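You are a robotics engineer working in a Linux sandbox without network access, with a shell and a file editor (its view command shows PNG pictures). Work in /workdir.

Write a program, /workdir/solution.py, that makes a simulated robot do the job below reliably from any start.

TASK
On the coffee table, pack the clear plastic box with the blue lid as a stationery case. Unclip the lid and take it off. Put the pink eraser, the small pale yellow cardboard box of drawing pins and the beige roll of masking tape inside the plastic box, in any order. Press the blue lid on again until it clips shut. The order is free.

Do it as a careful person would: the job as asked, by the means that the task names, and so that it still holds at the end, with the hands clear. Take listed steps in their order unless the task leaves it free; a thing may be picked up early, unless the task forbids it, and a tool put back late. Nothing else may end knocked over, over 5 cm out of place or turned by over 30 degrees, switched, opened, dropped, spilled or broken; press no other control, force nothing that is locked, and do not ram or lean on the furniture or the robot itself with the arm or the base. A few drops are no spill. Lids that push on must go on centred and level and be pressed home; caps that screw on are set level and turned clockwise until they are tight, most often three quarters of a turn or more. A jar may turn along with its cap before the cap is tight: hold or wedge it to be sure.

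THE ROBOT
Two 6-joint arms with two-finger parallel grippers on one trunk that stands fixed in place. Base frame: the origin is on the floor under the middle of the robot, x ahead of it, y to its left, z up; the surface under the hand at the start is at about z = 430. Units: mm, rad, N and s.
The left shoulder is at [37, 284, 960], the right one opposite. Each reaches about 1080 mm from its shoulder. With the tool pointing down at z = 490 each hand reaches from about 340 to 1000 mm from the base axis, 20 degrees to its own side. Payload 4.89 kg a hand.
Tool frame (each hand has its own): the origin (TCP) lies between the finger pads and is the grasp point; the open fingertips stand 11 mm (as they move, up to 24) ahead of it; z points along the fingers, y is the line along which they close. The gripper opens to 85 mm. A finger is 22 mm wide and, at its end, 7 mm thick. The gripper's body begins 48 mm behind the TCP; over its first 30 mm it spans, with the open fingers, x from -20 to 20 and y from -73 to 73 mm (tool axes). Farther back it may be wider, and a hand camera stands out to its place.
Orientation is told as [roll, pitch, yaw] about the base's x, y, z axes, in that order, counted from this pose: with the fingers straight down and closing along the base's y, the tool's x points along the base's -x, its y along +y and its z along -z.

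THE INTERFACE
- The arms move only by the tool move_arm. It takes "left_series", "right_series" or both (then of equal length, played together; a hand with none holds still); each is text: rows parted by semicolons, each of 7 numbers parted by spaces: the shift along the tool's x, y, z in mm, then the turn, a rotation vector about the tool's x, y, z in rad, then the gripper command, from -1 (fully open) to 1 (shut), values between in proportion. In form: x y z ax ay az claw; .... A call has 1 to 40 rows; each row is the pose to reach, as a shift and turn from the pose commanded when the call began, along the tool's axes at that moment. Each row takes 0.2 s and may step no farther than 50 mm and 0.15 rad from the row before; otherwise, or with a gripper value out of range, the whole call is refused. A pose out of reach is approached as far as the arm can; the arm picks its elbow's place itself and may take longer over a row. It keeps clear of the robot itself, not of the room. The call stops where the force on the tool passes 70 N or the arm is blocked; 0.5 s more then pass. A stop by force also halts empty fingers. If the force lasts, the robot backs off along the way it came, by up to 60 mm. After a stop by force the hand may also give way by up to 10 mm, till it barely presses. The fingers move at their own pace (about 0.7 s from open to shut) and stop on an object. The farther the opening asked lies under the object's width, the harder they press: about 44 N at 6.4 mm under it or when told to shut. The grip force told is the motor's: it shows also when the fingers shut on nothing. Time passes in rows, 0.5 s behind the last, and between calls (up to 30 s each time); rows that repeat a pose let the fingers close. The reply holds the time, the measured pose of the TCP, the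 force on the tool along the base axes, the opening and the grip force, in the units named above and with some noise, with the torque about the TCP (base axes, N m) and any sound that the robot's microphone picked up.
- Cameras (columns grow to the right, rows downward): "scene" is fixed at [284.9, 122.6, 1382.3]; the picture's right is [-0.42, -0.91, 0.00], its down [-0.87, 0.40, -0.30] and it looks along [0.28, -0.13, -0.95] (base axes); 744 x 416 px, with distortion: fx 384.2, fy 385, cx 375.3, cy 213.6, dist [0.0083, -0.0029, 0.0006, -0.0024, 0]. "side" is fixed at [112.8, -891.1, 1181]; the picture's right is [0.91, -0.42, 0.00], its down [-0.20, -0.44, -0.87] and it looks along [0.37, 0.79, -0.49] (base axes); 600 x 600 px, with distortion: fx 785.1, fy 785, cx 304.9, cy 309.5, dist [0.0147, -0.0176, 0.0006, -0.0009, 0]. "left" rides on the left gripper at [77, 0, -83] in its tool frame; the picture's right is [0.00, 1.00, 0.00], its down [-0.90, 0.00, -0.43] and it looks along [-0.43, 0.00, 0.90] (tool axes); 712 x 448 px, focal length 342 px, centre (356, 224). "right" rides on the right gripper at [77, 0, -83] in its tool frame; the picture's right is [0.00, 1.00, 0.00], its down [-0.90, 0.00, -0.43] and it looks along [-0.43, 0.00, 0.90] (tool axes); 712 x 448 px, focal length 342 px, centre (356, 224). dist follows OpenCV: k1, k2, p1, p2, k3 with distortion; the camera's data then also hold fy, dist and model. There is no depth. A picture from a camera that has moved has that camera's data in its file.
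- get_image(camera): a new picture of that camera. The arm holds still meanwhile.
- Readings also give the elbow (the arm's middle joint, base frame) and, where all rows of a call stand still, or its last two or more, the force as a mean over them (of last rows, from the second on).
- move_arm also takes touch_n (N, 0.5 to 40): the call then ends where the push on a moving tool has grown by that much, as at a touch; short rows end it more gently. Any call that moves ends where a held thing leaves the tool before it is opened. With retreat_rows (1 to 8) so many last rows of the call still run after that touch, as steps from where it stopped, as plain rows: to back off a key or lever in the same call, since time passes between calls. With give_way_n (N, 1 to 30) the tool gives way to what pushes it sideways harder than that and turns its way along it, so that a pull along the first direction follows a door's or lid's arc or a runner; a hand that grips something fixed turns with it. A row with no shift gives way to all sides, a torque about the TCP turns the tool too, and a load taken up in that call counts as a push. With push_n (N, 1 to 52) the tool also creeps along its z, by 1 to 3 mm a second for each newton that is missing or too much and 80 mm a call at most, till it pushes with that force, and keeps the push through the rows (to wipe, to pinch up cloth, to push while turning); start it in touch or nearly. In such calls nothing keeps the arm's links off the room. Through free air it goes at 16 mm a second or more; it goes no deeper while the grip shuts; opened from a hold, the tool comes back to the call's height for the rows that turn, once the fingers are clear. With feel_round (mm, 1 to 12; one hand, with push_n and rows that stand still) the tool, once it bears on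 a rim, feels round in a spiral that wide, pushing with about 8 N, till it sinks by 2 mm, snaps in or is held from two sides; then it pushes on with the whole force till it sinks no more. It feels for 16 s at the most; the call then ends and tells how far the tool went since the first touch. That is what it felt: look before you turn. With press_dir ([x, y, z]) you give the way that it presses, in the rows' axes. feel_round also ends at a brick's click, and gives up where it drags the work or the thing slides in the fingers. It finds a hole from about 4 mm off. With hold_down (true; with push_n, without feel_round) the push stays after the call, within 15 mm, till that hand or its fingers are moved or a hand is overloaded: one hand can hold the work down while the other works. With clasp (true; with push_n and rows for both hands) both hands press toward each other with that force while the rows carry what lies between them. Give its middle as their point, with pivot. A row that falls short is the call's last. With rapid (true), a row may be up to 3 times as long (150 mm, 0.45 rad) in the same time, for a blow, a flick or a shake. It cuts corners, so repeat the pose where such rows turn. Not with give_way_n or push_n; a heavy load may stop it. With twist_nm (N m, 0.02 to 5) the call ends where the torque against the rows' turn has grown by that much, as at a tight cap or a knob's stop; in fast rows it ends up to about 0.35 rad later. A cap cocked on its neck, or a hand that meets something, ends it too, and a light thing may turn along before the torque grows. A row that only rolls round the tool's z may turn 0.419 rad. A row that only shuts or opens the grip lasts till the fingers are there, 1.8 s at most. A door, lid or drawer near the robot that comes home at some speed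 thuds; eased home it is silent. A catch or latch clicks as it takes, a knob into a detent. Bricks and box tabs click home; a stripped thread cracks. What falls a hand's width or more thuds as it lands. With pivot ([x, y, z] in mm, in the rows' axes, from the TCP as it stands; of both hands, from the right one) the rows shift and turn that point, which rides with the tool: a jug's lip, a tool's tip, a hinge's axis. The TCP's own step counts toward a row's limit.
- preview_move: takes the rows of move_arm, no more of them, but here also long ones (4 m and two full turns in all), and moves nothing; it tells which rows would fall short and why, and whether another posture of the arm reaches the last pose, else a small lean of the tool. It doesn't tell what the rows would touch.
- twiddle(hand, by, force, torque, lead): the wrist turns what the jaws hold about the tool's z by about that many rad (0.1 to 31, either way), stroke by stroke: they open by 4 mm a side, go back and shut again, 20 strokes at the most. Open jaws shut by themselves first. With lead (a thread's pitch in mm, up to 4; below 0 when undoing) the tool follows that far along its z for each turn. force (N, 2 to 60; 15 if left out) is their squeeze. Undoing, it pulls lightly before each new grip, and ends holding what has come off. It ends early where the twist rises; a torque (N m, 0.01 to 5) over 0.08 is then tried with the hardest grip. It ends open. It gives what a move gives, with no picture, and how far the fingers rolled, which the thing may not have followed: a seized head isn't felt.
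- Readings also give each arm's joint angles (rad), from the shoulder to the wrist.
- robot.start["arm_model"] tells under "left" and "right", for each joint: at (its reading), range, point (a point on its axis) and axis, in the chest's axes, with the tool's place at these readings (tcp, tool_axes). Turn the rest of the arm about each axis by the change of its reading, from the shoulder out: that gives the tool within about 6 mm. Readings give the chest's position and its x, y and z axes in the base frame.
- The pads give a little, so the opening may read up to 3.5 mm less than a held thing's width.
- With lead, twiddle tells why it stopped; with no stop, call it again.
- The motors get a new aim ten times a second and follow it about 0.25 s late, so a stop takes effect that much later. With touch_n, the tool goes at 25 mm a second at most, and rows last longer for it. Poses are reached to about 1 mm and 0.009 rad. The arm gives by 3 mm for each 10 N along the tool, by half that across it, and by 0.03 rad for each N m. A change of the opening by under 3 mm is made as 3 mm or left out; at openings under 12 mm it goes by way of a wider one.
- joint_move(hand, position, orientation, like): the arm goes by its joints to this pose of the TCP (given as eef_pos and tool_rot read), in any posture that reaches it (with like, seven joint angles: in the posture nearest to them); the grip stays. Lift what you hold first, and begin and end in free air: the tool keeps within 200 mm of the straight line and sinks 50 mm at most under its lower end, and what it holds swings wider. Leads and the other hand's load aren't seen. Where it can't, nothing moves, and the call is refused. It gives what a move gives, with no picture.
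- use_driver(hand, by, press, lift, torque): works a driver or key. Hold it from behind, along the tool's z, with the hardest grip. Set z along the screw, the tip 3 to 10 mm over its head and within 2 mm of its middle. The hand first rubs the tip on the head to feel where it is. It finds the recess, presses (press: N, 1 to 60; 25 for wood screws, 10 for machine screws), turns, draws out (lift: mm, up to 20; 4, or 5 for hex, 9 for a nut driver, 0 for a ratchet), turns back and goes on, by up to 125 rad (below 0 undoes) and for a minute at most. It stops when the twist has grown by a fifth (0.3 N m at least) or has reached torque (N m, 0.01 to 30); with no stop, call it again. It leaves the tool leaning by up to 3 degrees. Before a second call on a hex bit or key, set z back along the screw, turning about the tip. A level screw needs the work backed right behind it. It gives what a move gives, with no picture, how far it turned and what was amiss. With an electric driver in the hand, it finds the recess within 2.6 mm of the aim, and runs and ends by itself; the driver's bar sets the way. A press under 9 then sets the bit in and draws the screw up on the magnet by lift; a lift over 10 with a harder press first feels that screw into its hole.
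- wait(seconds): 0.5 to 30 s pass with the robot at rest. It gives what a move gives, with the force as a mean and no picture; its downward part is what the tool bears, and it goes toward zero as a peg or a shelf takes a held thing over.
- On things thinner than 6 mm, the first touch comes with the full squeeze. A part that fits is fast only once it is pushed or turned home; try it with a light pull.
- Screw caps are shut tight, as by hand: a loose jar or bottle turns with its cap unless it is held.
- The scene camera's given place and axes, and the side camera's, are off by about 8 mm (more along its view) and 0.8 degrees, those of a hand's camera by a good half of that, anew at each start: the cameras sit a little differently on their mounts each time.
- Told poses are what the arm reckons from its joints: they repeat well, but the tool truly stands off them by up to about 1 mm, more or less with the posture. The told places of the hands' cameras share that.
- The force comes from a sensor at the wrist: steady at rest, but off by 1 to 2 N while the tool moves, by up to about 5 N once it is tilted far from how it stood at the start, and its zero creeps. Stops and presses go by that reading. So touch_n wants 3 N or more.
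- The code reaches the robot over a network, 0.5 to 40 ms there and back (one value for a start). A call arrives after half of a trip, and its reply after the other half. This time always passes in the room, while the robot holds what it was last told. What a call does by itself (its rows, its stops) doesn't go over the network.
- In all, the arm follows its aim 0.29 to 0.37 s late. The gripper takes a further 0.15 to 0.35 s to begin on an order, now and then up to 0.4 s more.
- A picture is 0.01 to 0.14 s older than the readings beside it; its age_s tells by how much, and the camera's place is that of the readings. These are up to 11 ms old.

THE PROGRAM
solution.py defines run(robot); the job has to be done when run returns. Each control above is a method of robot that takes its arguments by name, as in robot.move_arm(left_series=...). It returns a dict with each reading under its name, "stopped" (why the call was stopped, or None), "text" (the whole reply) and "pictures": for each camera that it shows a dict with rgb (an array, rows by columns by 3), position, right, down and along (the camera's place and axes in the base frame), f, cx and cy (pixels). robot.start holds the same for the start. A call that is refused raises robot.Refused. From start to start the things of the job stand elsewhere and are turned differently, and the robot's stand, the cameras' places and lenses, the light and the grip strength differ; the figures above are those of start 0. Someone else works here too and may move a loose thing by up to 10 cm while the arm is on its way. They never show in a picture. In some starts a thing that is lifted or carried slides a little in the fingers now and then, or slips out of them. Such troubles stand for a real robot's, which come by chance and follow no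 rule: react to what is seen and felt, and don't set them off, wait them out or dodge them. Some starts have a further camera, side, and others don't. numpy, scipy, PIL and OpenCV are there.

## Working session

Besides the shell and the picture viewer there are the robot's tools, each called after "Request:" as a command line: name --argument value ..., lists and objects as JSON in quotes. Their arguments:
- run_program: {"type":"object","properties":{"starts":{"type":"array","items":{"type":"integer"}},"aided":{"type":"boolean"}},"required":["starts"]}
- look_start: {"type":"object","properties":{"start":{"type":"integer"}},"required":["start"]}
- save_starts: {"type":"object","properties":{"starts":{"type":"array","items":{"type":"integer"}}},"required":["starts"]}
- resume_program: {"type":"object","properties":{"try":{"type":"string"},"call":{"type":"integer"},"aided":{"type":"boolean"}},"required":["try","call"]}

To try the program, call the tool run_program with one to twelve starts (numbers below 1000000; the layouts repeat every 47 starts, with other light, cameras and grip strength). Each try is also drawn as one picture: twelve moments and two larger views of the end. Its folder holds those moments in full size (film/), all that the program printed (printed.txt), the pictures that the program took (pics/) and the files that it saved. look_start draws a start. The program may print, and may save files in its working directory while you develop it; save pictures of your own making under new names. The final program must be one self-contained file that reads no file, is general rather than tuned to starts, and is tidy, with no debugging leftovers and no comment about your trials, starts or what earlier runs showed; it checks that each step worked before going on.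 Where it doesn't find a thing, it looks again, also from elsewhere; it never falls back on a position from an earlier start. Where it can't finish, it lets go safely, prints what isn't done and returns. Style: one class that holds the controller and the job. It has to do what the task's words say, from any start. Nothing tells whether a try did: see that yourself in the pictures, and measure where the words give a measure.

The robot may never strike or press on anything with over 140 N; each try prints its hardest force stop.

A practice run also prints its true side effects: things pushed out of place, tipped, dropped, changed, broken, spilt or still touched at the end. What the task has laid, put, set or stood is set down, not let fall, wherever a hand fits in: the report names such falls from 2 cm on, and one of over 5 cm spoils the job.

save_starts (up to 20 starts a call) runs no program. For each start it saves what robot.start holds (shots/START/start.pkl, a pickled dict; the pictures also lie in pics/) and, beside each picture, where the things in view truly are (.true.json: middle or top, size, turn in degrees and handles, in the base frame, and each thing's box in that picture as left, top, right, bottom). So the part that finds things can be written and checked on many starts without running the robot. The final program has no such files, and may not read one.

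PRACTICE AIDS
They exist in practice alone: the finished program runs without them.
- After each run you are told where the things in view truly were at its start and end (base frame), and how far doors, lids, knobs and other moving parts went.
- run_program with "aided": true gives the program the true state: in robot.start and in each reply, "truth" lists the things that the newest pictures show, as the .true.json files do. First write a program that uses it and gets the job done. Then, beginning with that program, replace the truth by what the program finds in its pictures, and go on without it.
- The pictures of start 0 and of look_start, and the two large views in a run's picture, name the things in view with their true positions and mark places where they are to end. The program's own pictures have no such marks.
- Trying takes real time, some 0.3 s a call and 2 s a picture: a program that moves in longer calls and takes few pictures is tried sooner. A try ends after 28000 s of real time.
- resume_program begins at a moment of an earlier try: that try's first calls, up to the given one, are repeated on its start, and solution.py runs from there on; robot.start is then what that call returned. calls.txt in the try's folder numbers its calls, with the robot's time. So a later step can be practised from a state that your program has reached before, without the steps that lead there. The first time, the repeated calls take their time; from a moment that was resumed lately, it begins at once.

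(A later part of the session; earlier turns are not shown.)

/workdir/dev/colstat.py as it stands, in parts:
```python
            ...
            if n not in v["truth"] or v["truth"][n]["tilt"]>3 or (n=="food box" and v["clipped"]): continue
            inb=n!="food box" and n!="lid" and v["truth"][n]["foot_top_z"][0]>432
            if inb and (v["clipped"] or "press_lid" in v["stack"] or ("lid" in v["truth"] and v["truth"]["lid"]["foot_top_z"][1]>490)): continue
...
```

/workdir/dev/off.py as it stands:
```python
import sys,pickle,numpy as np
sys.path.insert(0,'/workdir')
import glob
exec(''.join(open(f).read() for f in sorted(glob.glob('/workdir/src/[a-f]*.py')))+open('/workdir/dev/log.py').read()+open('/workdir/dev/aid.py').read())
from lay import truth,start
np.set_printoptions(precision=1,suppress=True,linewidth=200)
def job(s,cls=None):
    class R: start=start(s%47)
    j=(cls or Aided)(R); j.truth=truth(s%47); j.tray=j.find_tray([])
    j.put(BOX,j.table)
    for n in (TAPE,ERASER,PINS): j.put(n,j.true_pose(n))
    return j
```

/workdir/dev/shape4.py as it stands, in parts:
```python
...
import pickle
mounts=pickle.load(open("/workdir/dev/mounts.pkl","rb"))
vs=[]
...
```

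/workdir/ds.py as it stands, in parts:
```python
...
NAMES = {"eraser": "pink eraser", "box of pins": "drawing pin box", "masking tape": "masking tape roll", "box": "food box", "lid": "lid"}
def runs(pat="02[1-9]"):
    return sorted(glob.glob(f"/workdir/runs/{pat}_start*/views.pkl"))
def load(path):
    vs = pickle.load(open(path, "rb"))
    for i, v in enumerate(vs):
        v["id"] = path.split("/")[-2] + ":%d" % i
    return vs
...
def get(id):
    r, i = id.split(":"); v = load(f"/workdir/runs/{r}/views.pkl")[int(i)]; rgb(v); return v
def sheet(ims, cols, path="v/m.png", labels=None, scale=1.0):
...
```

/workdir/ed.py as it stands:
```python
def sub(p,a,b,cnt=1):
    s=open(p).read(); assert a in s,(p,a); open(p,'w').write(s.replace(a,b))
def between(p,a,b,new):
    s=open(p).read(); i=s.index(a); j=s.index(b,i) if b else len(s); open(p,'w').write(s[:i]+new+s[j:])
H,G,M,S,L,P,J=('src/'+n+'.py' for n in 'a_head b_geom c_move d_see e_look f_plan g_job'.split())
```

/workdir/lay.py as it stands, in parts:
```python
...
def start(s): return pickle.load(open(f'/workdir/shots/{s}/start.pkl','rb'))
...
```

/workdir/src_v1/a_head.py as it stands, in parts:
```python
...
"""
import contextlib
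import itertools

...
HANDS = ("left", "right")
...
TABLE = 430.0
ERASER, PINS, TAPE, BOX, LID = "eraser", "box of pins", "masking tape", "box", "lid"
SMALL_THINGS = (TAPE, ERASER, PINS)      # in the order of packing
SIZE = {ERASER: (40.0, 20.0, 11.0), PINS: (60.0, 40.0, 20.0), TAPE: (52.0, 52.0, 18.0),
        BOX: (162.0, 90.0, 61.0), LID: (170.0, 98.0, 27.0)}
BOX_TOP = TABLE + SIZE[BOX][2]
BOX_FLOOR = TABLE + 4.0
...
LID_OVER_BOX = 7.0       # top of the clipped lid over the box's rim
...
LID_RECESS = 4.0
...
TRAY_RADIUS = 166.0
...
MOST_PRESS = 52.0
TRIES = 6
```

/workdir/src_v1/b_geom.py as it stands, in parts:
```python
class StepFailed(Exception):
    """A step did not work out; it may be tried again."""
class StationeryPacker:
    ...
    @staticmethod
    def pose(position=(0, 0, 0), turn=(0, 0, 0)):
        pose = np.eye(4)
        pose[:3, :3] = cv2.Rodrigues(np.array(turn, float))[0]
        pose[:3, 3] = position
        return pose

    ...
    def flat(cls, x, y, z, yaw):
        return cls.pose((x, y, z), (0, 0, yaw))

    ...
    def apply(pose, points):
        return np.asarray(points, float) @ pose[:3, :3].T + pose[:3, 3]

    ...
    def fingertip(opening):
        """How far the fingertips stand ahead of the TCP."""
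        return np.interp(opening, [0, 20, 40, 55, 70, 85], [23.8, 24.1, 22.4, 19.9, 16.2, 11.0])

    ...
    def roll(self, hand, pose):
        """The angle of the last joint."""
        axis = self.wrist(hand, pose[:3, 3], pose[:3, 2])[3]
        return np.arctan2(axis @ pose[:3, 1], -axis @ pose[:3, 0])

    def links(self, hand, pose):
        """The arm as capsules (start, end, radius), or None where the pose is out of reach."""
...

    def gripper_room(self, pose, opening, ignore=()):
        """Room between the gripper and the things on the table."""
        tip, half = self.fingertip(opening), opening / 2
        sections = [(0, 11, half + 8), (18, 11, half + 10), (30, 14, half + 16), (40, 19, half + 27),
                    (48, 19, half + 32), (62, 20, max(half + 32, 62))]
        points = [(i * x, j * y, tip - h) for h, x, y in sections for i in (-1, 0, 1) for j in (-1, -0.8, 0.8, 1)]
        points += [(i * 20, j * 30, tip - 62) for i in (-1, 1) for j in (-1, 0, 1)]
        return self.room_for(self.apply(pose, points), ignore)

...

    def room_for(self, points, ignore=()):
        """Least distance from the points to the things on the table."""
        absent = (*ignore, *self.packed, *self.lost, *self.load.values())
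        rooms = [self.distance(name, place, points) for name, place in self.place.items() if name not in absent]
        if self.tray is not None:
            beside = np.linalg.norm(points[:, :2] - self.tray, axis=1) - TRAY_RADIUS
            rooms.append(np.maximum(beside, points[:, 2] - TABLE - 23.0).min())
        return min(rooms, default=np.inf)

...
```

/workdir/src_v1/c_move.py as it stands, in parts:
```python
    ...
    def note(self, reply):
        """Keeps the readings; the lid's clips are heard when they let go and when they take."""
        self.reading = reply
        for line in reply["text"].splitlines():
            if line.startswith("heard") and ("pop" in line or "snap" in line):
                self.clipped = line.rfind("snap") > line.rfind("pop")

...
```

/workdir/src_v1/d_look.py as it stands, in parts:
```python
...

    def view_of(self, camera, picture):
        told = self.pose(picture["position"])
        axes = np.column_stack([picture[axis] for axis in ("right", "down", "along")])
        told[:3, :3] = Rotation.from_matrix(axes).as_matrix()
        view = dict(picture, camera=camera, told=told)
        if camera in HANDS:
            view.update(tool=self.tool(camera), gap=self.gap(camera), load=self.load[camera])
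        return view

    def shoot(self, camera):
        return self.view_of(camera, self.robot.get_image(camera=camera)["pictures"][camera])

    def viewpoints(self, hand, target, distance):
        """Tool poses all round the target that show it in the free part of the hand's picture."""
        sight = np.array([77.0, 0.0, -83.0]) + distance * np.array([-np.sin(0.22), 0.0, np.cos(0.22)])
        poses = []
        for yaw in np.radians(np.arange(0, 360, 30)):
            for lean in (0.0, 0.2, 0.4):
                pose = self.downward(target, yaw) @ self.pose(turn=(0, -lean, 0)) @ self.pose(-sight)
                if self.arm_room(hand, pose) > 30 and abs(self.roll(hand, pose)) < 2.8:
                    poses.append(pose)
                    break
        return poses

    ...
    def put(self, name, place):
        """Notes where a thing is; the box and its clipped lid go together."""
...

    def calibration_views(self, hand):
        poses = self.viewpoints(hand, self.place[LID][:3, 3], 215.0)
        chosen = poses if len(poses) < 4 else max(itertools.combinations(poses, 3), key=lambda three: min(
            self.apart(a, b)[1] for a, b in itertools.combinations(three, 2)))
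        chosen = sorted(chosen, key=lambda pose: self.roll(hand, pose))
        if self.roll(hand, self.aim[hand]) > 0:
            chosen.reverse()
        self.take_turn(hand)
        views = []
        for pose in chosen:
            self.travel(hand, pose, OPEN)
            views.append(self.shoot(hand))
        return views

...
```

View /workdir/v/m.png

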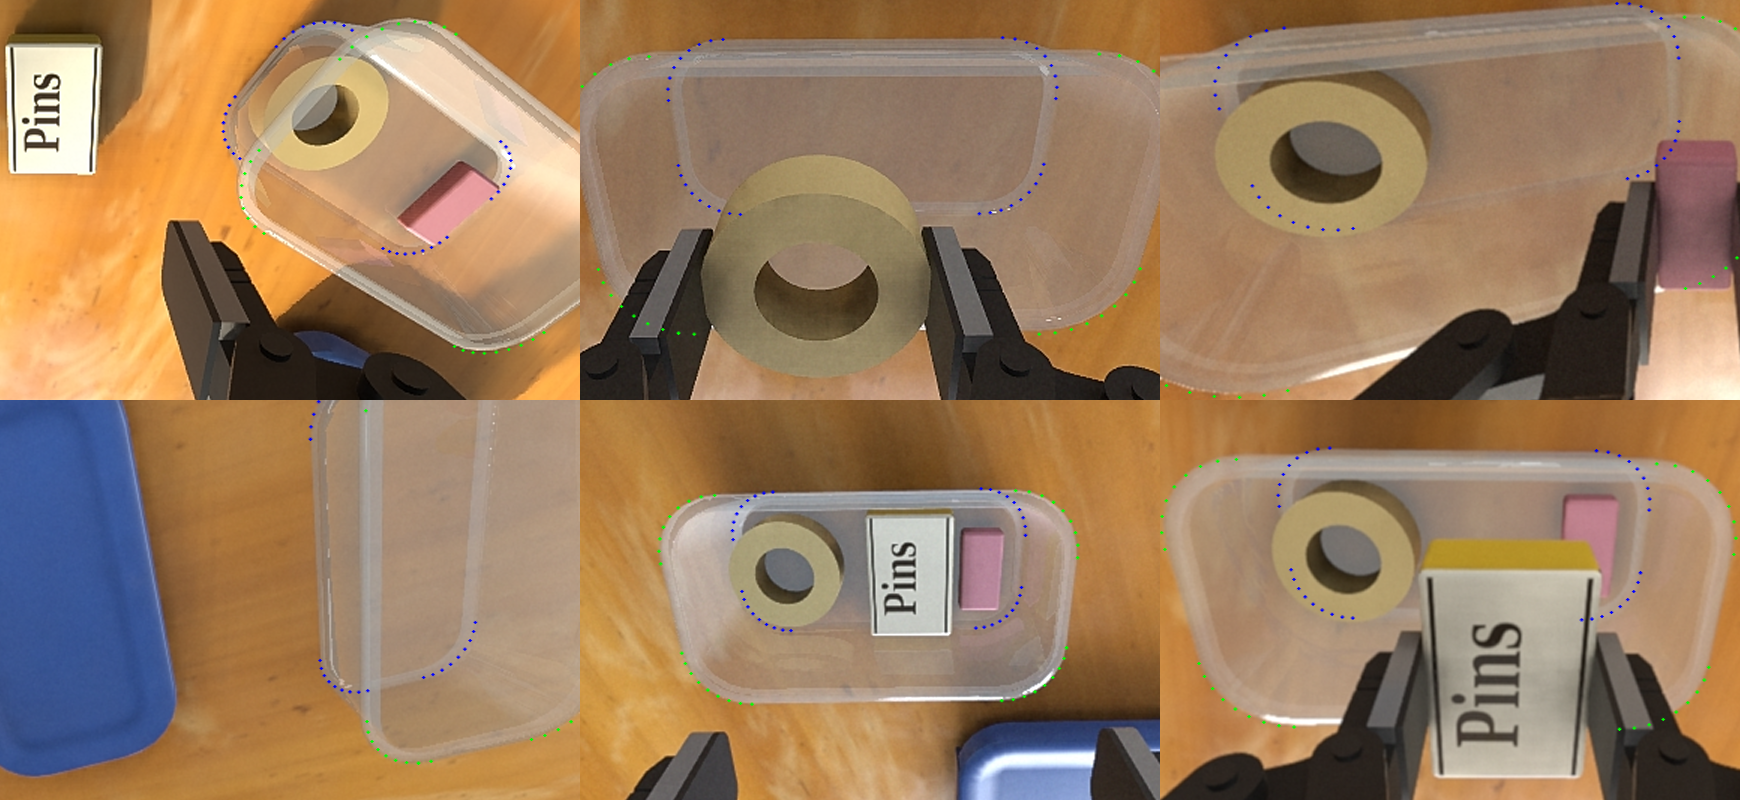

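```bash
cd /workdir && cat > src/d_see.py <<'EOF'

    # ------------------------------------------------------------------ pictures

    def view_of(self, camera, picture):
        """A picture as tints relative to the table's wood, with its camera; the fingers are blanked."""
        lens = np.array([[picture["f"], 0, picture["cx"] - 0.5],
                         [0, picture.get("fy", picture["f"]), picture["cy"] - 0.5], [0, 0, 1]])
        rgb = cv2.undistort(picture["rgb"], lens, np.array(picture.get("dist", np.zeros(5)), float))
        chroma = np.diff(np.log(cv2.GaussianBlur(np.float32(rgb), (0, 0), 0.7) + 8), axis=2)
        wood = chroma[(chroma[..., 0] < -0.2) & (chroma[..., 1] < -0.45) & (rgb[..., 0] > 70)]
        tint = np.float32((chroma - (np.median(wood, axis=0) if len(wood) > 5000 else WOOD)) * (2, 1))
        told = self.pose(picture["position"])
        axes = np.column_stack([picture[axis] for axis in ("right", "down", "along")])
        told[:3, :3] = Rotation.from_matrix(axes).as_matrix()
        view = {"camera": camera, "told": told, "lens": lens, "tint": tint}
        if camera in HANDS:
            for side in (-1, 1):
                finger = self.finger(self.gap(camera)) * (1, side, 1)
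                self.blank(view, self.apply(self.tool(camera), finger), 7 if self.mount[camera].any() else 20)
        return view

    def shoot(self, camera):
        """A new picture, taken once the arms have come to rest."""
        self.note(self.robot.wait(seconds=0.5))
        return self.view_of(camera, self.robot.get_image(camera=camera)["pictures"][camera])

    def camera_pose(self, view):
        mount = self.mount.get(view["camera"], np.zeros(6))
        return view["told"] @ self.pose(mount[:3], mount[3:])

    def project(self, view, points):
        local = self.apply(np.linalg.inv(self.camera_pose(view)), points) @ view["lens"].T
        return local[..., :2] / np.maximum(local[..., 2:], 5.0)

    def blank(self, view, corners, margin):
        """Marks what lies behind a convex body as not seen."""
        hull = np.int32(cv2.convexHull(np.float32(self.project(view, corners))))
        mask = cv2.fillConvexPoly(np.zeros(view["tint"].shape[:2], np.uint8), hull, 1)
        view["tint"][cv2.polylines(mask, [hull], True, 1, 2 * margin) > 0] = np.nan

    @staticmethod
    def sample(view, pixels):
        return cv2.remap(view["tint"], np.float32(pixels), None, cv2.INTER_LINEAR, borderValue=(np.nan,) * 2)

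    @staticmethod
    def likeness(tint, colour):
        """From 1 for the colour itself to 0 for one far from it."""
        return np.exp(-np.sum((tint - colour[:2]) ** 2, axis=-1) / colour[2] ** 2)

    @staticmethod
    def grid(centre, reach, cell):
        """A level square of points round the centre."""
        steps = np.arange(-(reach // cell), reach // cell + 1) * cell
        return np.stack(np.broadcast_arrays(steps[None, :], steps[:, None], 0.0), axis=-1) + centre

    # ------------------------------------------------------------------ finding things

    @staticmethod
    def ring(length, width, radius, z):
        """Points round a level rectangle with rounded corners."""
        angles = np.radians(np.add.outer([0, 90, 180, 270], np.linspace(0, 90, 9))).ravel()
        corners = np.repeat([(1, 1), (-1, 1), (-1, -1), (1, -1)], 9, axis=0) * (length / 2 - radius, width / 2 - radius)
        return np.column_stack([corners + radius * np.column_stack([np.cos(angles), np.sin(angles)]), np.full(36, z)])

    def shape(self, name, look):
        """The convex parts whose outlines make up the thing's edge in a picture."""
        length, width, height = look.size
        if name == LID:
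            body = [self.ring(length - 2 * inset, width - 2 * inset, 30 - inset, -depth)
                    for inset, depth in ((4.5, 0), (1.3, 1.3), (0, 4.5), (0, 16.5))]
            return [np.vstack(body), self.ring(length, 52, 0.1, -height)]
        if name == BOX:
            return [np.vstack([self.ring(160.2, 89.6, 25.5, z) for z in (0, -4)]), self.ring(143.4, 72.2, 22.6, -57.6)]
        if name == TAPE and length != width:
            return [np.vstack([self.ring(length, length, length / 2, y)[:, [0, 2, 1]] - (0, 0, length / 2)
                               for y in (-width / 2, width / 2)])]
        radius = length / 2 if name == TAPE else 0.5
        return [np.vstack([self.ring(length, width, radius, z) for z in ((0,) if look.top_only else (0, -height))])]

    def edges(self, view, name, look, place, reach):
        """Pairs points of the thing's outline with the edges of its colour nearby in the picture.

        Returns the points in the thing's frame, the edges' pixels and normals, and the share in view.
        """
        parts = self.shape(name, look)
        corners, part = np.vstack(parts), np.repeat(range(len(parts)), [len(points) for points in parts])
        pixels = self.project(view, self.apply(place, corners))
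        a = cv2.convexHull(np.float32(pixels), returnPoints=False).ravel()
        b = np.roll(a, -1)
        way = np.append(0, np.cumsum(np.linalg.norm(corners[b] - corners[a], axis=1) * (part[a] == part[b])))
        index, share = np.divmod(np.interp((np.arange(SAMPLES) + 0.5) / SAMPLES * way[-1], way, range(len(way))), 1)
        a, b = a[index.astype(int)], b[index.astype(int)]
        points = corners[a] + share[:, None] * (corners[b] - corners[a])
        normals = (pixels[b] - pixels[a])[:, ::-1] * (1, -1)
        normals /= np.linalg.norm(normals, axis=1, keepdims=True) + 1e-9
        pixels = self.project(view, self.apply(place, points))
        steps = np.arange(-round(reach) - 2, round(reach) + 3)
        profile = self.likeness(self.sample(view, pixels[:, None] + steps[:, None] * normals[:, None]), look.colour)
        drop = np.nan_to_num(profile[:, :-2] - profile[:, 2:])
        peak = drop[:, 1:-1].argmax(axis=1) + 1
        before, top, after = (drop[np.arange(SAMPLES), peak + shift] for shift in (-1, 0, 1))
        offset = steps[peak + 1] + np.clip((before - after) / (2 * (before - 2 * top + after) - 1e-6), -1, 1)
        seen = np.isfinite(profile[:, len(steps) // 2 - 2:len(steps) // 2 + 3]).all(axis=1)
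        found = seen & (top > 0.14)
        return points[found], (pixels + offset[:, None] * normals)[found], normals[found], seen.mean()

    def misfit(self, view, place, edges):
        """How many pixels the outline's points lie off their edges."""
        points, pixels, normals, _ = edges
        return np.sum((self.project(view, self.apply(place, points)) - pixels) * normals, axis=1)

    def fit(self, view, name, look, guess, slack, frame=None):
        """Fits the thing's outline to the picture; returns how well it fits, from 0 to 1, and the place.

        The slack tells how far the guess may be off along and about the axes of the frame.
        """
        frame = self.pose(guess[:3, 3]) if frame is None else frame
        scale = view["lens"][0, 0] / np.linalg.norm(guess[:3, 3] - view["told"][:3, 3])

        def moved(x):
            return frame @ self.pose(*np.split(x * slack, 2)) @ np.linalg.inv(frame) @ guess

        x = np.zeros(6)
        for reach in np.array([0.6, 0.4, 0.2, 0.1, 0.0]) * slack[0] * scale + 3:
            edges = self.edges(view, name, look, moved(x), reach)
            if len(edges[0]) < SAMPLES / 8:
                return 0.0, guess
            x = least_squares(lambda x: np.append(self.misfit(view, moved(x), edges), x), x,
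                              loss="cauchy", f_scale=reach / 4, max_nfev=6).x
        support = np.sum(np.exp(-(self.misfit(view, moved(x), edges) / (1.0 + 0.3 * scale)) ** 2)) / SAMPLES
        return support / max(edges[3], 0.45), moved(x)

    def guesses(self, view, name, look, centre, reach):
        """Level places round the centre where a patch of the thing's colour and shape shows."""
        length, width, _ = look.size
        cell = max(2.0, length / 40)
        points = self.grid(centre, reach + length / 2, cell)
        tint = self.sample(view, self.project(view, points))
        colour = np.float32(np.nan_to_num(self.likeness(tint, look.colour)))
        scores = []
        yaws = [0.0] if length == width else np.radians(np.arange(0, 180, 10))
        for yaw in yaws:
            local = self.apply(self.flat(0, 0, 0, -yaw), self.grid((0, 0, 0), 0.7 * length + 12, cell))
            beside = self.beside(name, look.size, local)
            inside = (beside < 0) & (beside > -13.5 if length == width else True)
            around = ~inside & (beside < 10)
            scores.append(cv2.filter2D(colour, -1, np.float32(inside / inside.sum() - around / around.sum())))
        best, found = np.max(scores, axis=0), []
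        for _ in range(3):
            peak = np.unravel_index(best.argmax(), best.shape)
            if best[peak] > 0.2:
                found.append(self.flat(*points[peak], yaws[np.argmax([score[peak] for score in scores])]))
            best[np.linalg.norm(points - points[peak], axis=-1) < width] = 0
        return found
EOF
python - <<'EOF'
from ed import *
sub(H,'import contextlib\n','import collections\nimport contextlib\n')
sub(H,'''TRIES = 6
''','''TRIES = 6

# A colour is log(G/R), doubled, and log(B/G), both less those of the wood, and a tolerance.
WOOD = (-0.37, -0.66)
PINK, WHITE, YELLOW = (0.06, 0.76, 0.35), (0.7, 0.6, 0.28), (0.4, -0.4, 0.35)
BEIGE, BLUE, MILKY = (0.54, 0.32, 0.25), (1.38, 1.14, 1.0), (0.44, 0.54, 0.38)
Look = collections.namedtuple("Look", "size colour top_only", defaults=[False])
LOOKS = {ERASER: [Look(SIZE[ERASER], PINK), Look((40.0, 11.0, 20.0), PINK)],      # the usual way up first
         PINS: [Look(SIZE[PINS], WHITE, True), Look(SIZE[PINS], YELLOW), Look((60.0, 20.0, 40.0), YELLOW)],
         TAPE: [Look(SIZE[TAPE], BEIGE, True), Look((52.0, 18.0, 52.0), BEIGE)],
         BOX: [Look(SIZE[BOX], MILKY)], LID: [Look(SIZE[LID], BLUE)]}
SAMPLES = 96             # points round an outline
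SLIDING = np.array([15.0, 15.0, 0.0, 0.0, 0.0, 0.3])      # how far a guess may be off, in mm and rad
TUMBLING = np.array([20.0, 20.0, 25.0, 0.4, 0.4, 0.3])
''')
between(G,'    def gripper_room','    def room_for','''    def finger(self, opening):
        """Points round the finger on the side of the tool's y, with its links."""
        half = opening / 2
        sections = [(0, 11, half, half + 8), (18, 11, half, half + 10), (30, 14, half, half + 16),
                    (40, 19, half, half + 27), (48, 19, half, half + 32), (62, 20, min(half, 30), max(half + 32, 62))]
        return np.array([(i * x, y, self.fingertip(opening) - back)
                         for back, x, *ys in sections for i in (-1, 0, 1) for y in ys])

    def gripper_room(self, pose, opening, ignore=()):
        """Room between the gripper and the things on the table."""
        finger = self.finger(opening)
        palm = [(x, 0.0, self.fingertip(opening) - 62) for x in (-20, 20)]
        return self.room_for(self.apply(pose, np.vstack([finger, finger * (1, -1, 1), palm])), ignore)

    @staticmethod
    def beside(name, size, points):
        """How far points, given in the thing's frame, lie outside its footprint."""
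        length, width, _ = size
        radius = 26.0 if name in (BOX, LID) or length == width else 0.0
        over = np.abs(points[..., :2]) - (length / 2 - radius, width / 2 - radius)
        return np.linalg.norm(np.maximum(over, 0), axis=-1) + np.minimum(over.max(axis=-1), 0) - radius

    def distance(self, name, place, points):
        """Least distance from the points to a thing at that place, or to the space under it."""
        local = self.apply(np.linalg.inv(place), points)
        return np.maximum(self.beside(name, self.size[name], local), local[:, 2]).min()

''')
between(L,'    def view_of','    def viewpoints','')
EOF
sed -i 's/\[a-f\]/[a-g]/' dev/off.py
cat > dev/vt.py <<'EOF'
"""Offline harness: a packer that can rebuild logged views."""
import sys,glob,pickle,time,numpy as np
sys.path.insert(0,'/workdir')
exec(''.join(open(f).read() for f in sorted(glob.glob('/workdir/src/[a-g]_*.py'))))
import ds
from lay import start
np.set_printoptions(precision=1,suppress=True,linewidth=200)
MOUNTS=pickle.load(open("/workdir/dev/mounts.pkl","rb"))
class Off(StationeryPacker):
    def __init__(s):
        class R: start=start(0)
        super().__init__(R)
    def tool(s,h): return s.v["tool"] if hasattr(s,"v") and "tool" in s.v else super().tool(h)
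    def gap(s,h): return s.v["gap"]
    def use(s,v,mount=True):
        s.v=v; run=v["id"].split(":")[0]
        if mount:
            s.mount={h:m+(0,0,0,-.5/342,.5/342,0) for h,m in MOUNTS[run].items()} if run in MOUNTS else dict(v["mount"])
        s.clipped=v["clipped"]; s.packed=list(v["packed"]); s.place=dict(v["place"])
        s.load={h:(v.get("load") if h==v["camera"] else None) for h in HANDS}
        if v.get("load"): s.grasp={v["camera"]:v["grasp"]}
        ds.rgb(v); return s.view_of(v["camera"],v)
    def true(s,v,name):
        t=v["truth"].get(ds.NAMES[name])
        return t and s.flat(*t["centre"][:2],t["foot_top_z"][1],np.radians(t["yaw"]))
    def err(s,name,p,t):
        d=np.linalg.inv(t)@p; y=(np.degrees(s.yaw(d))+90)%180-90
        return np.array([*d[:3,3],0 if name==TAPE else y])
    def draw(s,v,view,name,look,place,im=None,col=(0,255,0)):
        im=v["rgb"].copy() if im is None else im
        e=s.edges(view,name,look,place,3)
        for q in np.vstack([s.project(view,s.apply(place,p)) for p in s.shape(name,look)]): cv2.circle(im,tuple(np.int32(q*8)),6,(255,0,0),-1,16,3)
        for q in e[1]: cv2.circle(im,tuple(np.int32(q*8)),8,col,-1,16,3)
        return im
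EOF
cat > dev/v1.py <<'EOF'
exec(open('/workdir/dev/vt.py').read())
j=Off(); ims=[]; lab=[]
for id in "023_start7:18 023_start7:21 023_start7:22 023_start7:32 023_start7:37 023_start33:37 023_start0:41 023_start36:19 021_start34:19".split():
    v=ds.get(id); view=j.use(v); im=v["rgb"].copy(); im[np.isnan(view["tint"][...,0])]//=1; im[...,1][np.isnan(view["tint"][...,0])]+=60
    for n in SIZE:
        t=j.true(v,n)
        if t is not None and not(n==BOX and j.clipped):
            t0=time.time(); sc,p=j.fit(view,n,LOOKS[n][0],t@j.flat(3,-3,0,0.05),SLIDING); print(id,n,round(sc,2),j.err(n,p,t),round(time.time()-t0,3))
            if sc>0.3: j.draw(v,view,n,LOOKS[n][0],p,im)
    ims.append(im); lab.append(id)
ds.sheet(ims,3,labels=lab,scale=0.85)
EOF
python dev/v1.py
```

```text
023_start7:18 eraser 0.53 [-0.2 -3.2  0.   5. ] 0.03
023_start7:18 box of pins 0.0 [ 3.  -3.   0.   2.9] 0.001
023_start7:18 masking tape 0.0 [ 3. -3.  0.  0.] 0.001
023_start7:18 lid 0.92 [-1.6  2.   0.   0. ] 0.022
023_start7:21 eraser 0.76 [ 0.9 -2.3  0.  -0.6] 0.019
023_start7:21 box of pins 0.84 [-1.5 -1.8  0.  -0.2] 0.02
023_start7:21 masking tape 0.0 [ 3. -3.  0.  0.] 0.001
023_start7:21 lid 0.79 [-1.   1.2  0.  -0.5] 0.022
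023_start7:22 eraser 0.0 [ 3.  -3.   0.   2.9] 0.001
023_start7:22 box of pins 0.29 [-0.5 17.8  0.  53. ] 0.023
023_start7:22 masking tape 0.0 [ 3. -3.  0.  0.] 0.001
023_start7:22 box 0.0 [ 3.  -3.   0.   2.9] 0.001
023_start7:22 lid 0.61 [-1.5  1.3  0.  -1. ] 0.022
023_start7:32 eraser 0.76 [ 0.3 -0.2  0.  -0.3] 0.024
023_start7:32 box of pins 0.0 [ 3.  -3.   0.   2.9] 0.001
023_start7:32 masking tape 0.15 [  7.1 -11.5   0.    0. ] 0.023
023_start7:32 box 0.48 [-0.7  2.4  0.   0.1] 0.018
023_start7:32 lid 0.0 [ 3.  -3.   0.   2.9] 0.001
023_start7:37 eraser 0.58 [-1.  -1.5  0.  -0.3] 0.03
023_start7:37 box of pins 0.68 [-0.3 -3.3  0.   0.1] 0.024
023_start7:37 masking tape 0.75 [2.1 0.3 0.  0. ] 0.02
023_start7:37 box 0.82 [-2.4  0.6  0.   0.3] 0.02
023_start7:37 lid 0.81 [-2.2  0.5  0.  -0.5] 0.018
023_start33:37 eraser 0.6 [-0.7 -1.3  0.   0.5] 0.023
023_start33:37 box of pins 0.48 [ 1.4 -1.7  0.  -0.4] 0.024
023_start33:37 masking tape 0.66 [ 0.6 -0.2  0.   0. ] 0.024
023_start33:37 box 0.75 [0.1 0.1 0.  0.3] 0.017
023_start33:37 lid 0.37 [  2.7 -15.1   0.   -0.3] 0.015
023_start0:41 eraser 0.4 [-1.6  0.3  0.   1.3] 0.023
023_start0:41 box of pins 0.51 [-12.6   0.3   0.    0.2] 0.019
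023_start0:41 masking tape 0.77 [1.5 0.7 0.  0. ] 0.022
023_start0:41 box 0.98 [-0.5  2.   0.   0.3] 0.018
023_start0:41 lid 0.59 [ 1.3 -0.1  0.   0.3] 0.021
023_start36:19 eraser 0.0 [ 3.  -3.   0.   2.9] 0.001
023_start36:19 box of pins 0.62 [ 1.9  4.6  0.  -0.3] 0.014
023_start36:19 masking tape 0.0 [ 3. -3.  0.  0.] 0.0
023_start36:19 lid 0.74 [-1.5  1.4  0.  -0.2] 0.018
021_start34:19 eraser 0.77 [-1.8  0.3  0.  -1.1] 0.022
021_start34:19 box of pins 0.42 [-3.1  6.7  0.   2.3] 0.021
021_start34:19 masking tape 0.77 [8.6 3.6 0.  0. ] 0.022
021_start34:19 lid 0.64 [ 5.2  1.1  0.  -0.4] 0.02
```

View /workdir/v/m.png

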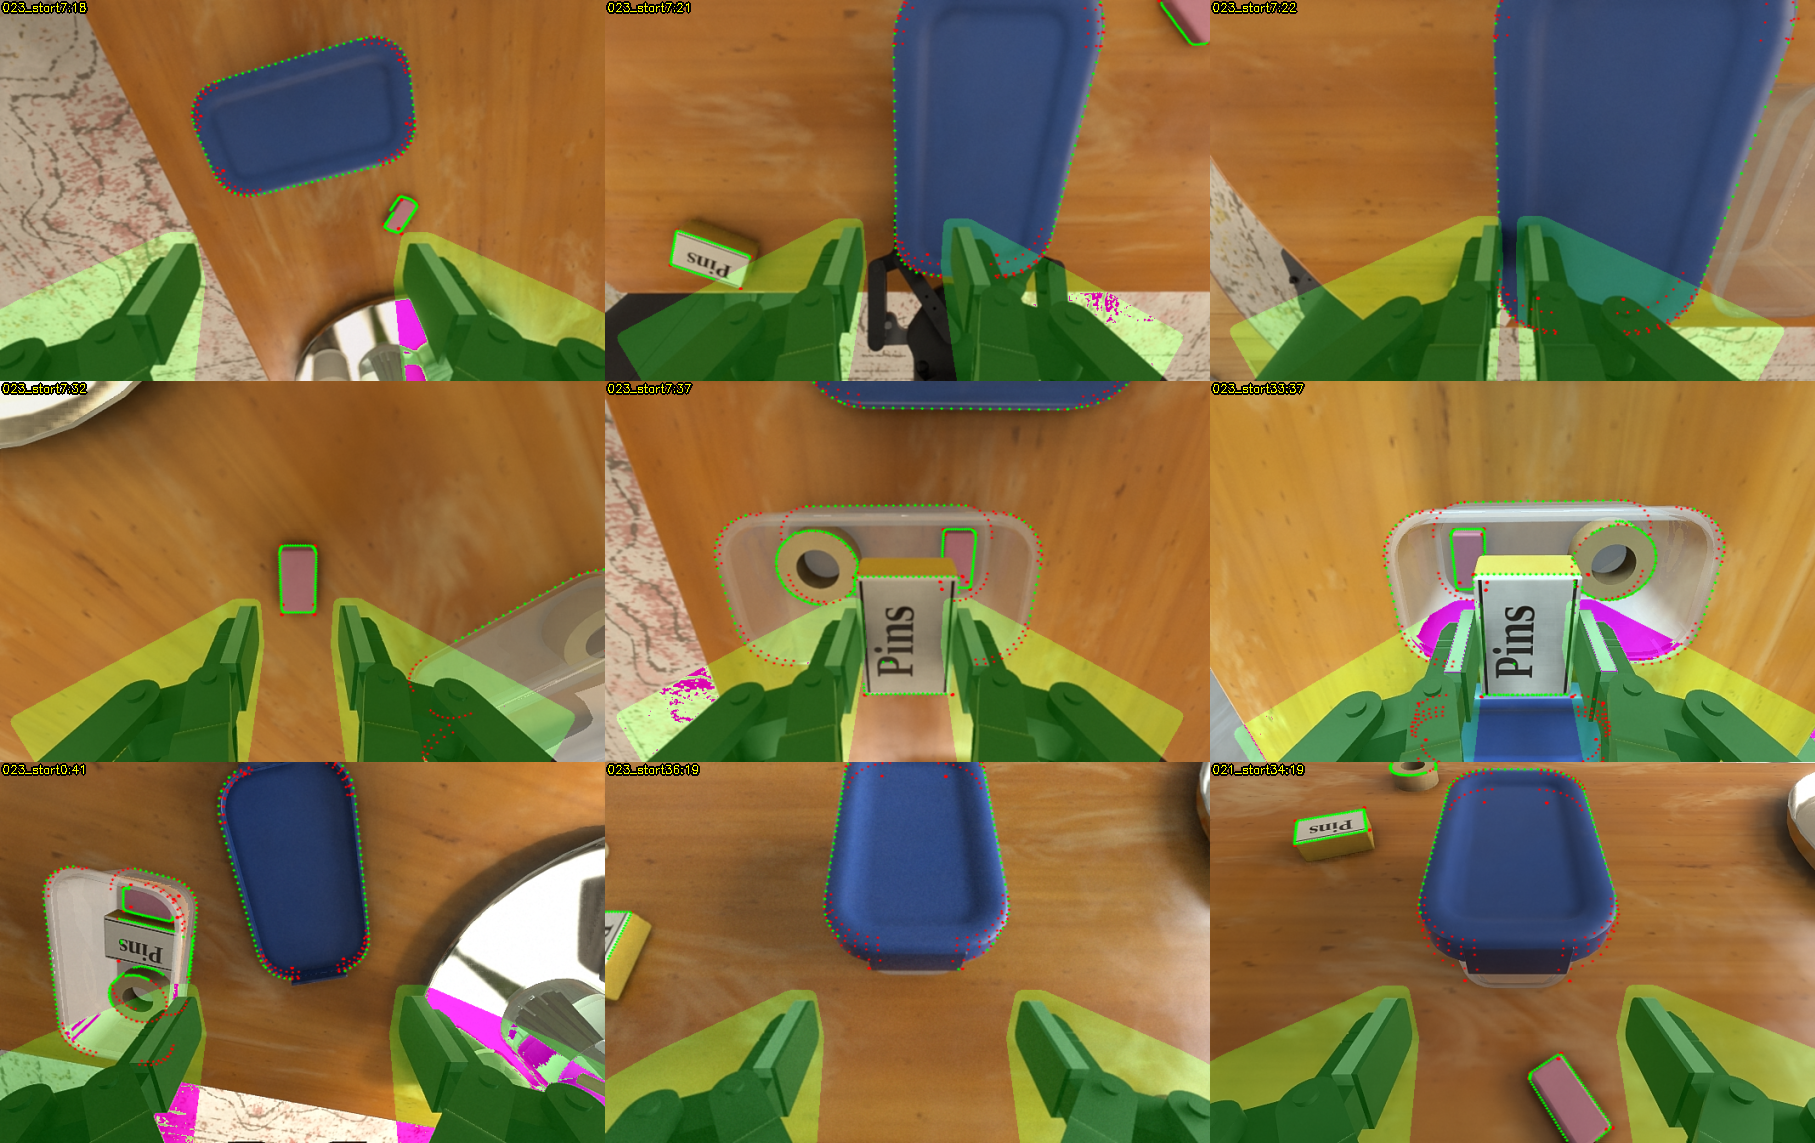

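```bash
cd /workdir && cat >> src/d_see.py <<'EOF'

    def support_under(self, place):
        """The height of what a small thing rests on at that place."""
        for name, height in ((BOX, BOX_FLOOR), (LID, TABLE + SIZE[LID][2] - LID_RECESS)):
            if name in self.place and name not in self.lost and not self.clipped and name not in self.load.values():
                if self.beside(name, SIZE[name], self.apply(np.linalg.inv(self.place[name]), place[:3, 3])) < -8:
                    return height
        return TABLE

    def at_height(self, view, place, height):
        """The level place at that height that lies on the same line of sight."""
        eye = self.camera_pose(view)[:3, 3]
        return self.flat(*eye + (place[:3, 3] - eye) * (height - eye[2]) / (place[2, 3] - eye[2]), self.yaw(place))

    def plausible(self, view, name, look, place):
        """Whether the thing's colour fills its outline, and it lies on the wood and off the tray."""
        length, width, _ = look.size
        radius = length / 2 if length == width else 8.0
        inner, outer = (self.sample(view, self.project(view, self.apply(place, self.ring(
            length + 2 * margin, width + 2 * margin, max(1.0, radius + margin), 0.0)))[None])[0]
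            for margin in (-min(8.0, width / 4), 14.0))
        inner, outer = (tint[np.isfinite(tint[:, 0])] for tint in (inner, outer))
        if not len(inner) or not len(outer) or self.likeness(inner, look.colour).mean() < 0.35:
            return False
        if self.tray is not None and np.linalg.norm(place[:2, 3] - self.tray) < TRAY_RADIUS - 15:
            return False
        return self.support_under(place) > TABLE or self.likeness(outer, WOODEN).mean() > 0.2

    def sightings(self, name, view, near):
        """Where the picture shows the thing: (how well, place, look) for each candidate."""
        eye = self.camera_pose(view)
        middle = eye[:3, 3] + eye[:3, 2] * (TABLE - eye[2, 3]) / min(eye[2, 2], -0.3)
        centre, reach = (middle, min(700.0, 1.2 * (eye[2, 3] - TABLE))) if near is None else (near, 125.0)
        for look in LOOKS[name]:
            tops = [TABLE + look.size[2]]
            if name == LID:
                tops = [BOX_TOP + LID_OVER_BOX] + tops * (not self.clipped)
            guesses = [guess for top in tops for guess in self.guesses(view, name, look, np.append(centre[:2], top), reach)]
            if near is not None and look.size == self.size[name]:
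                guesses.append(self.place[name])
            for guess in guesses:
                if name in SMALL_THINGS:
                    guess = self.at_height(view, guess, self.support_under(guess) + look.size[2])
                score, place = self.fit(view, name, look, guess, SLIDING)
                if self.plausible(view, name, look, place):
                    yield score * (1.0 if look is LOOKS[name][0] else 0.85), place, look

    def calibrate(self, views):
        """Fits the hand cameras' seats and the lid's place to pictures of the lid from all round."""
        guess, look = self.place[LID], LOOKS[LID][0]

        def adopt(x):
            self.mount = dict(zip(HANDS, x[3:].reshape(2, 6) * MOUNT_SLACK))
            return guess @ self.flat(*x[:2], 0, x[2] / 100)

        def misfits(x, edges):
            place = adopt(x)
            return np.concatenate([self.misfit(view, place, found) for view, found in zip(views, edges)] + [x[3:]])

        x = np.zeros(15)
        for reach in (30, 16, 8, 4, 3):
            edges = [self.edges(view, LID, look, adopt(x), reach) for view in views]
            x = least_squares(misfits, x, args=(edges,), loss="cauchy", f_scale=reach / 4, max_nfev=8).x
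        self.put(LID, adopt(x))
        if sum(np.sum(np.abs(self.misfit(view, adopt(x), found)) < 2) < 0.6 * SAMPLES * found[3]
               for view, found in zip(views, edges)) > 1:
            raise StepFailed("the pictures of the lid do not agree")
EOF
python - <<'EOF'
from ed import *
sub(H,'BEIGE, BLUE, MILKY =','WOODEN = (0.0, 0.0, 0.35)\nBEIGE, BLUE, MILKY =')
sub(H,'TUMBLING =','MOUNT_SLACK = np.array([3.0, 3.0, 5.0, 0.005, 0.005, 0.005])\nTUMBLING =')
sub('dev/vt.py','m+(0,0,0,-.5/342,.5/342,0)','m')
EOF
cat > dev/v2.py <<'EOF'
"""Calibrates as the program would, from the ring views."""
exec(open('/workdir/dev/vt.py').read())
j=Off(); out={}
for r in ds.runs():
    al=ds.load(r); vs=[v for v in al if "calibration_views" in v["stack"]]
    if not vs or "lid" not in vs[0]["truth"]: continue
    j.mount={h:np.zeros(6) for h in HANDS}; views=[j.use(v,False) for v in vs]; t=j.true(vs[0],LID); j.put(LID,t@j.flat(6,-5,0,.03)); t0=time.time()
    try: j.calibrate(views); ok=""
    except StepFailed as e: ok=str(e)
    out[r.split("/")[-2]]=dict(j.mount)
    print(vs[0]["id"],len(vs),j.err(LID,j.place[LID],t),*(np.r_[m[:3],np.degrees(m[3:])] for m in j.mount.values()),"%.1fs"%(time.time()-t0),ok)
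pickle.dump(out,open("/workdir/dev/mounts.pkl","wb"))
EOF
python dev/v2.py
```

```text
021_start1:5 6 [-0.3  0.1  0.   0.2] [ -0.4 -11.   -1.9  -1.1   0.   -0.1] [ 2.1  1.5 -4.4 -0.9 -0.1 -0.1] 0.2s 
021_start29:5 6 [0.1 0.5 0.  0.2] [-2.  -0.7 -4.5 -0.6 -0.1 -0. ] [ 1.3 -2.6 -1.1 -0.2 -0.1 -0.4] 0.1s 
021_start34:5 6 [0.2 0.7 0.  0.1] [-3.1 -2.  13.2 -0.8  0.4  0.2] [-4.2  1.1  3.8 -0.7  0.6 -0. ] 0.2s 
021_start46:5 6 [-1.1  0.1  0.   0.6] [ 4.6 -4.1 -1.7 -0.5 -0.3  0. ] [ 3.7 -0.1  2.9 -0.6  0.3 -0.9] 0.1s 
021_start5:5 6 [0.4 0.6 0.  0.3] [ 5.2 -5.8  0.5 -1.5  0.1 -1.2] [ 0.6 -7.4 -9.5 -1.8  0.1 -0.1] 0.1s 
021_start8:5 6 [ 0.2 -0.   0.   0.1] [ 0.  -9.   0.8 -0.8 -0.1 -0. ] [-2.4 -6.  -2.8 -1.   0.2  0.1] 0.1s 
022_start1:5 6 [-0.2  0.2  0.   0.2] [-0.4 -8.2 -1.6 -0.4  0.1 -0. ] [ 1.9  1.6 -4.5 -0.9  0.  -0.1] 0.1s 
022_start2:5 6 [ 0.   0.3  0.  -0.6] [-4.4 -5.6 10.  -0.5 -0.   1.1] [-0.8 -3.3 -3.8 -0.5 -0.  -0. ] 0.1s 
022_start30:5 6 [ 0.6 -0.9  0.  -0.1] [ -1.4 -11.9  -3.   -3.6   0.3   0.1] [-3.8 -4.3  3.8 -0.4  0.7  0. ] 0.1s 
022_start33:5 6 [-0.  -0.6  0.   0.5] [-2.7  1.5  8.5 -0.2  0.3  0.6] [-5.4 -2.5  1.6 -0.7 -0.1 -0. ] 0.1s 
022_start36:5 3 [-0.6  0.6  0.  -0.2] [ 0. -0.  0.  0.  0.  0.] [-3.3 -3.2 -6.9 -1.1 -0.2  0. ] 0.1s 
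022_start37:5 6 [ 0.3  0.   0.  -0.7] [ 3.3 -4.  -6.1 -0.1 -0.  -0. ] [ 1.  -2.   0.5 -0.1 -0.1  1. ] 0.1s 
022_start41:5 6 [ 0.1 -0.2  0.   0.1] [ 1.1  5.3  4.8 -0.7  0.   0.3] [ 2.6  3.4 -4.1 -0.4  0.  -0.1] 0.1s 
022_start50:5 6 [ 0.4 -0.5  0.  -0.3] [-3.  -1.4 -4.7 -0.4 -0.1  0.5] [-0.  -4.7 11.  -1.3  0.  -0. ] 0.2s 
022_start76:5 6 [0.6 0.2 0.  0.2] [ 0.7 -2.3 -2.8 -0.2  0.1  0.4] [-3.1  0.3 -3.8 -0.6 -0.1 -0.1] 0.1s 
022_start9:5 6 [1.1 0.3 0.  0.1] [-4.9 -6.4  3.6 -0.8  0.4  0.1] [ 0.6 -1.4  5.1 -0.6 -0.1  0.2] 0.2s 
023_start0:5 6 [-0.6  0.2  0.   0.2] [ 2.4  3.5 -4.6  0.2 -0.3 -0. ] [-5.3 -7.5 -6.2 -0.9 -0.  -0.4] 0.2s 
023_start1:5 6 [-0.1  0.2  0.   0.2] [-0.1 -7.8 -1.6 -0.4 -0.  -0.1] [ 2.4  0.1 -4.8 -1.2 -0.1 -0.1] 0.1s 
023_start12:5 6 [-0.5  0.3  0.  -0.4] [-0.1 -0.9  2.8 -0.7  0.   0.1] [-2.3 -0.6 -6.2 -0.7  0.1  0.1] 0.1s 
023_start33:5 6 [ 0.1 -0.7  0.   0.5] [-1.5  0.7  8.3 -0.4  0.   0.5] [-5.4 -3.1  1.6 -0.9 -0.1 -0. ] 0.1s 
023_start36:5 4 [-0.8  0.6  0.  -0.1] [ 0.7  2.2  9.  -0.1  0.6  0. ] [-4.3 -3.2 -6.9 -1.1 -0.   0. ] 0.1s 
023_start37:5 6 [ 0.3  0.1  0.  -0.7] [ 3.4 -3.9 -6.1 -0.  -0.1 -0. ] [ 1.2 -2.3  0.5 -0.1 -0.1  1. ] 0.1s 
023_start46:5 6 [-1.   0.1  0.   0.7] [ 4.3 -4.3 -1.8 -0.6 -0.2 -0. ] [ 4.8  0.4  3.3 -0.5  0.1 -1. ] 0.2s 
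023_start7:5 6 [-0.9  0.9  0.   0.2] [ 0.4 -0.8 -3.3  0.1  0.  -0. ] [ 0.7 -4.8 -3.6 -1.3  0.5 -0. ] 0.2s 
023_start9:5 6 [ 1.   0.4  0.  -0.1] [-3.9 -5.8  3.7 -0.7  0.1  0.2] [ 0.3 -2.4  5.  -0.9 -0.1  0.4] 0.2s 
```

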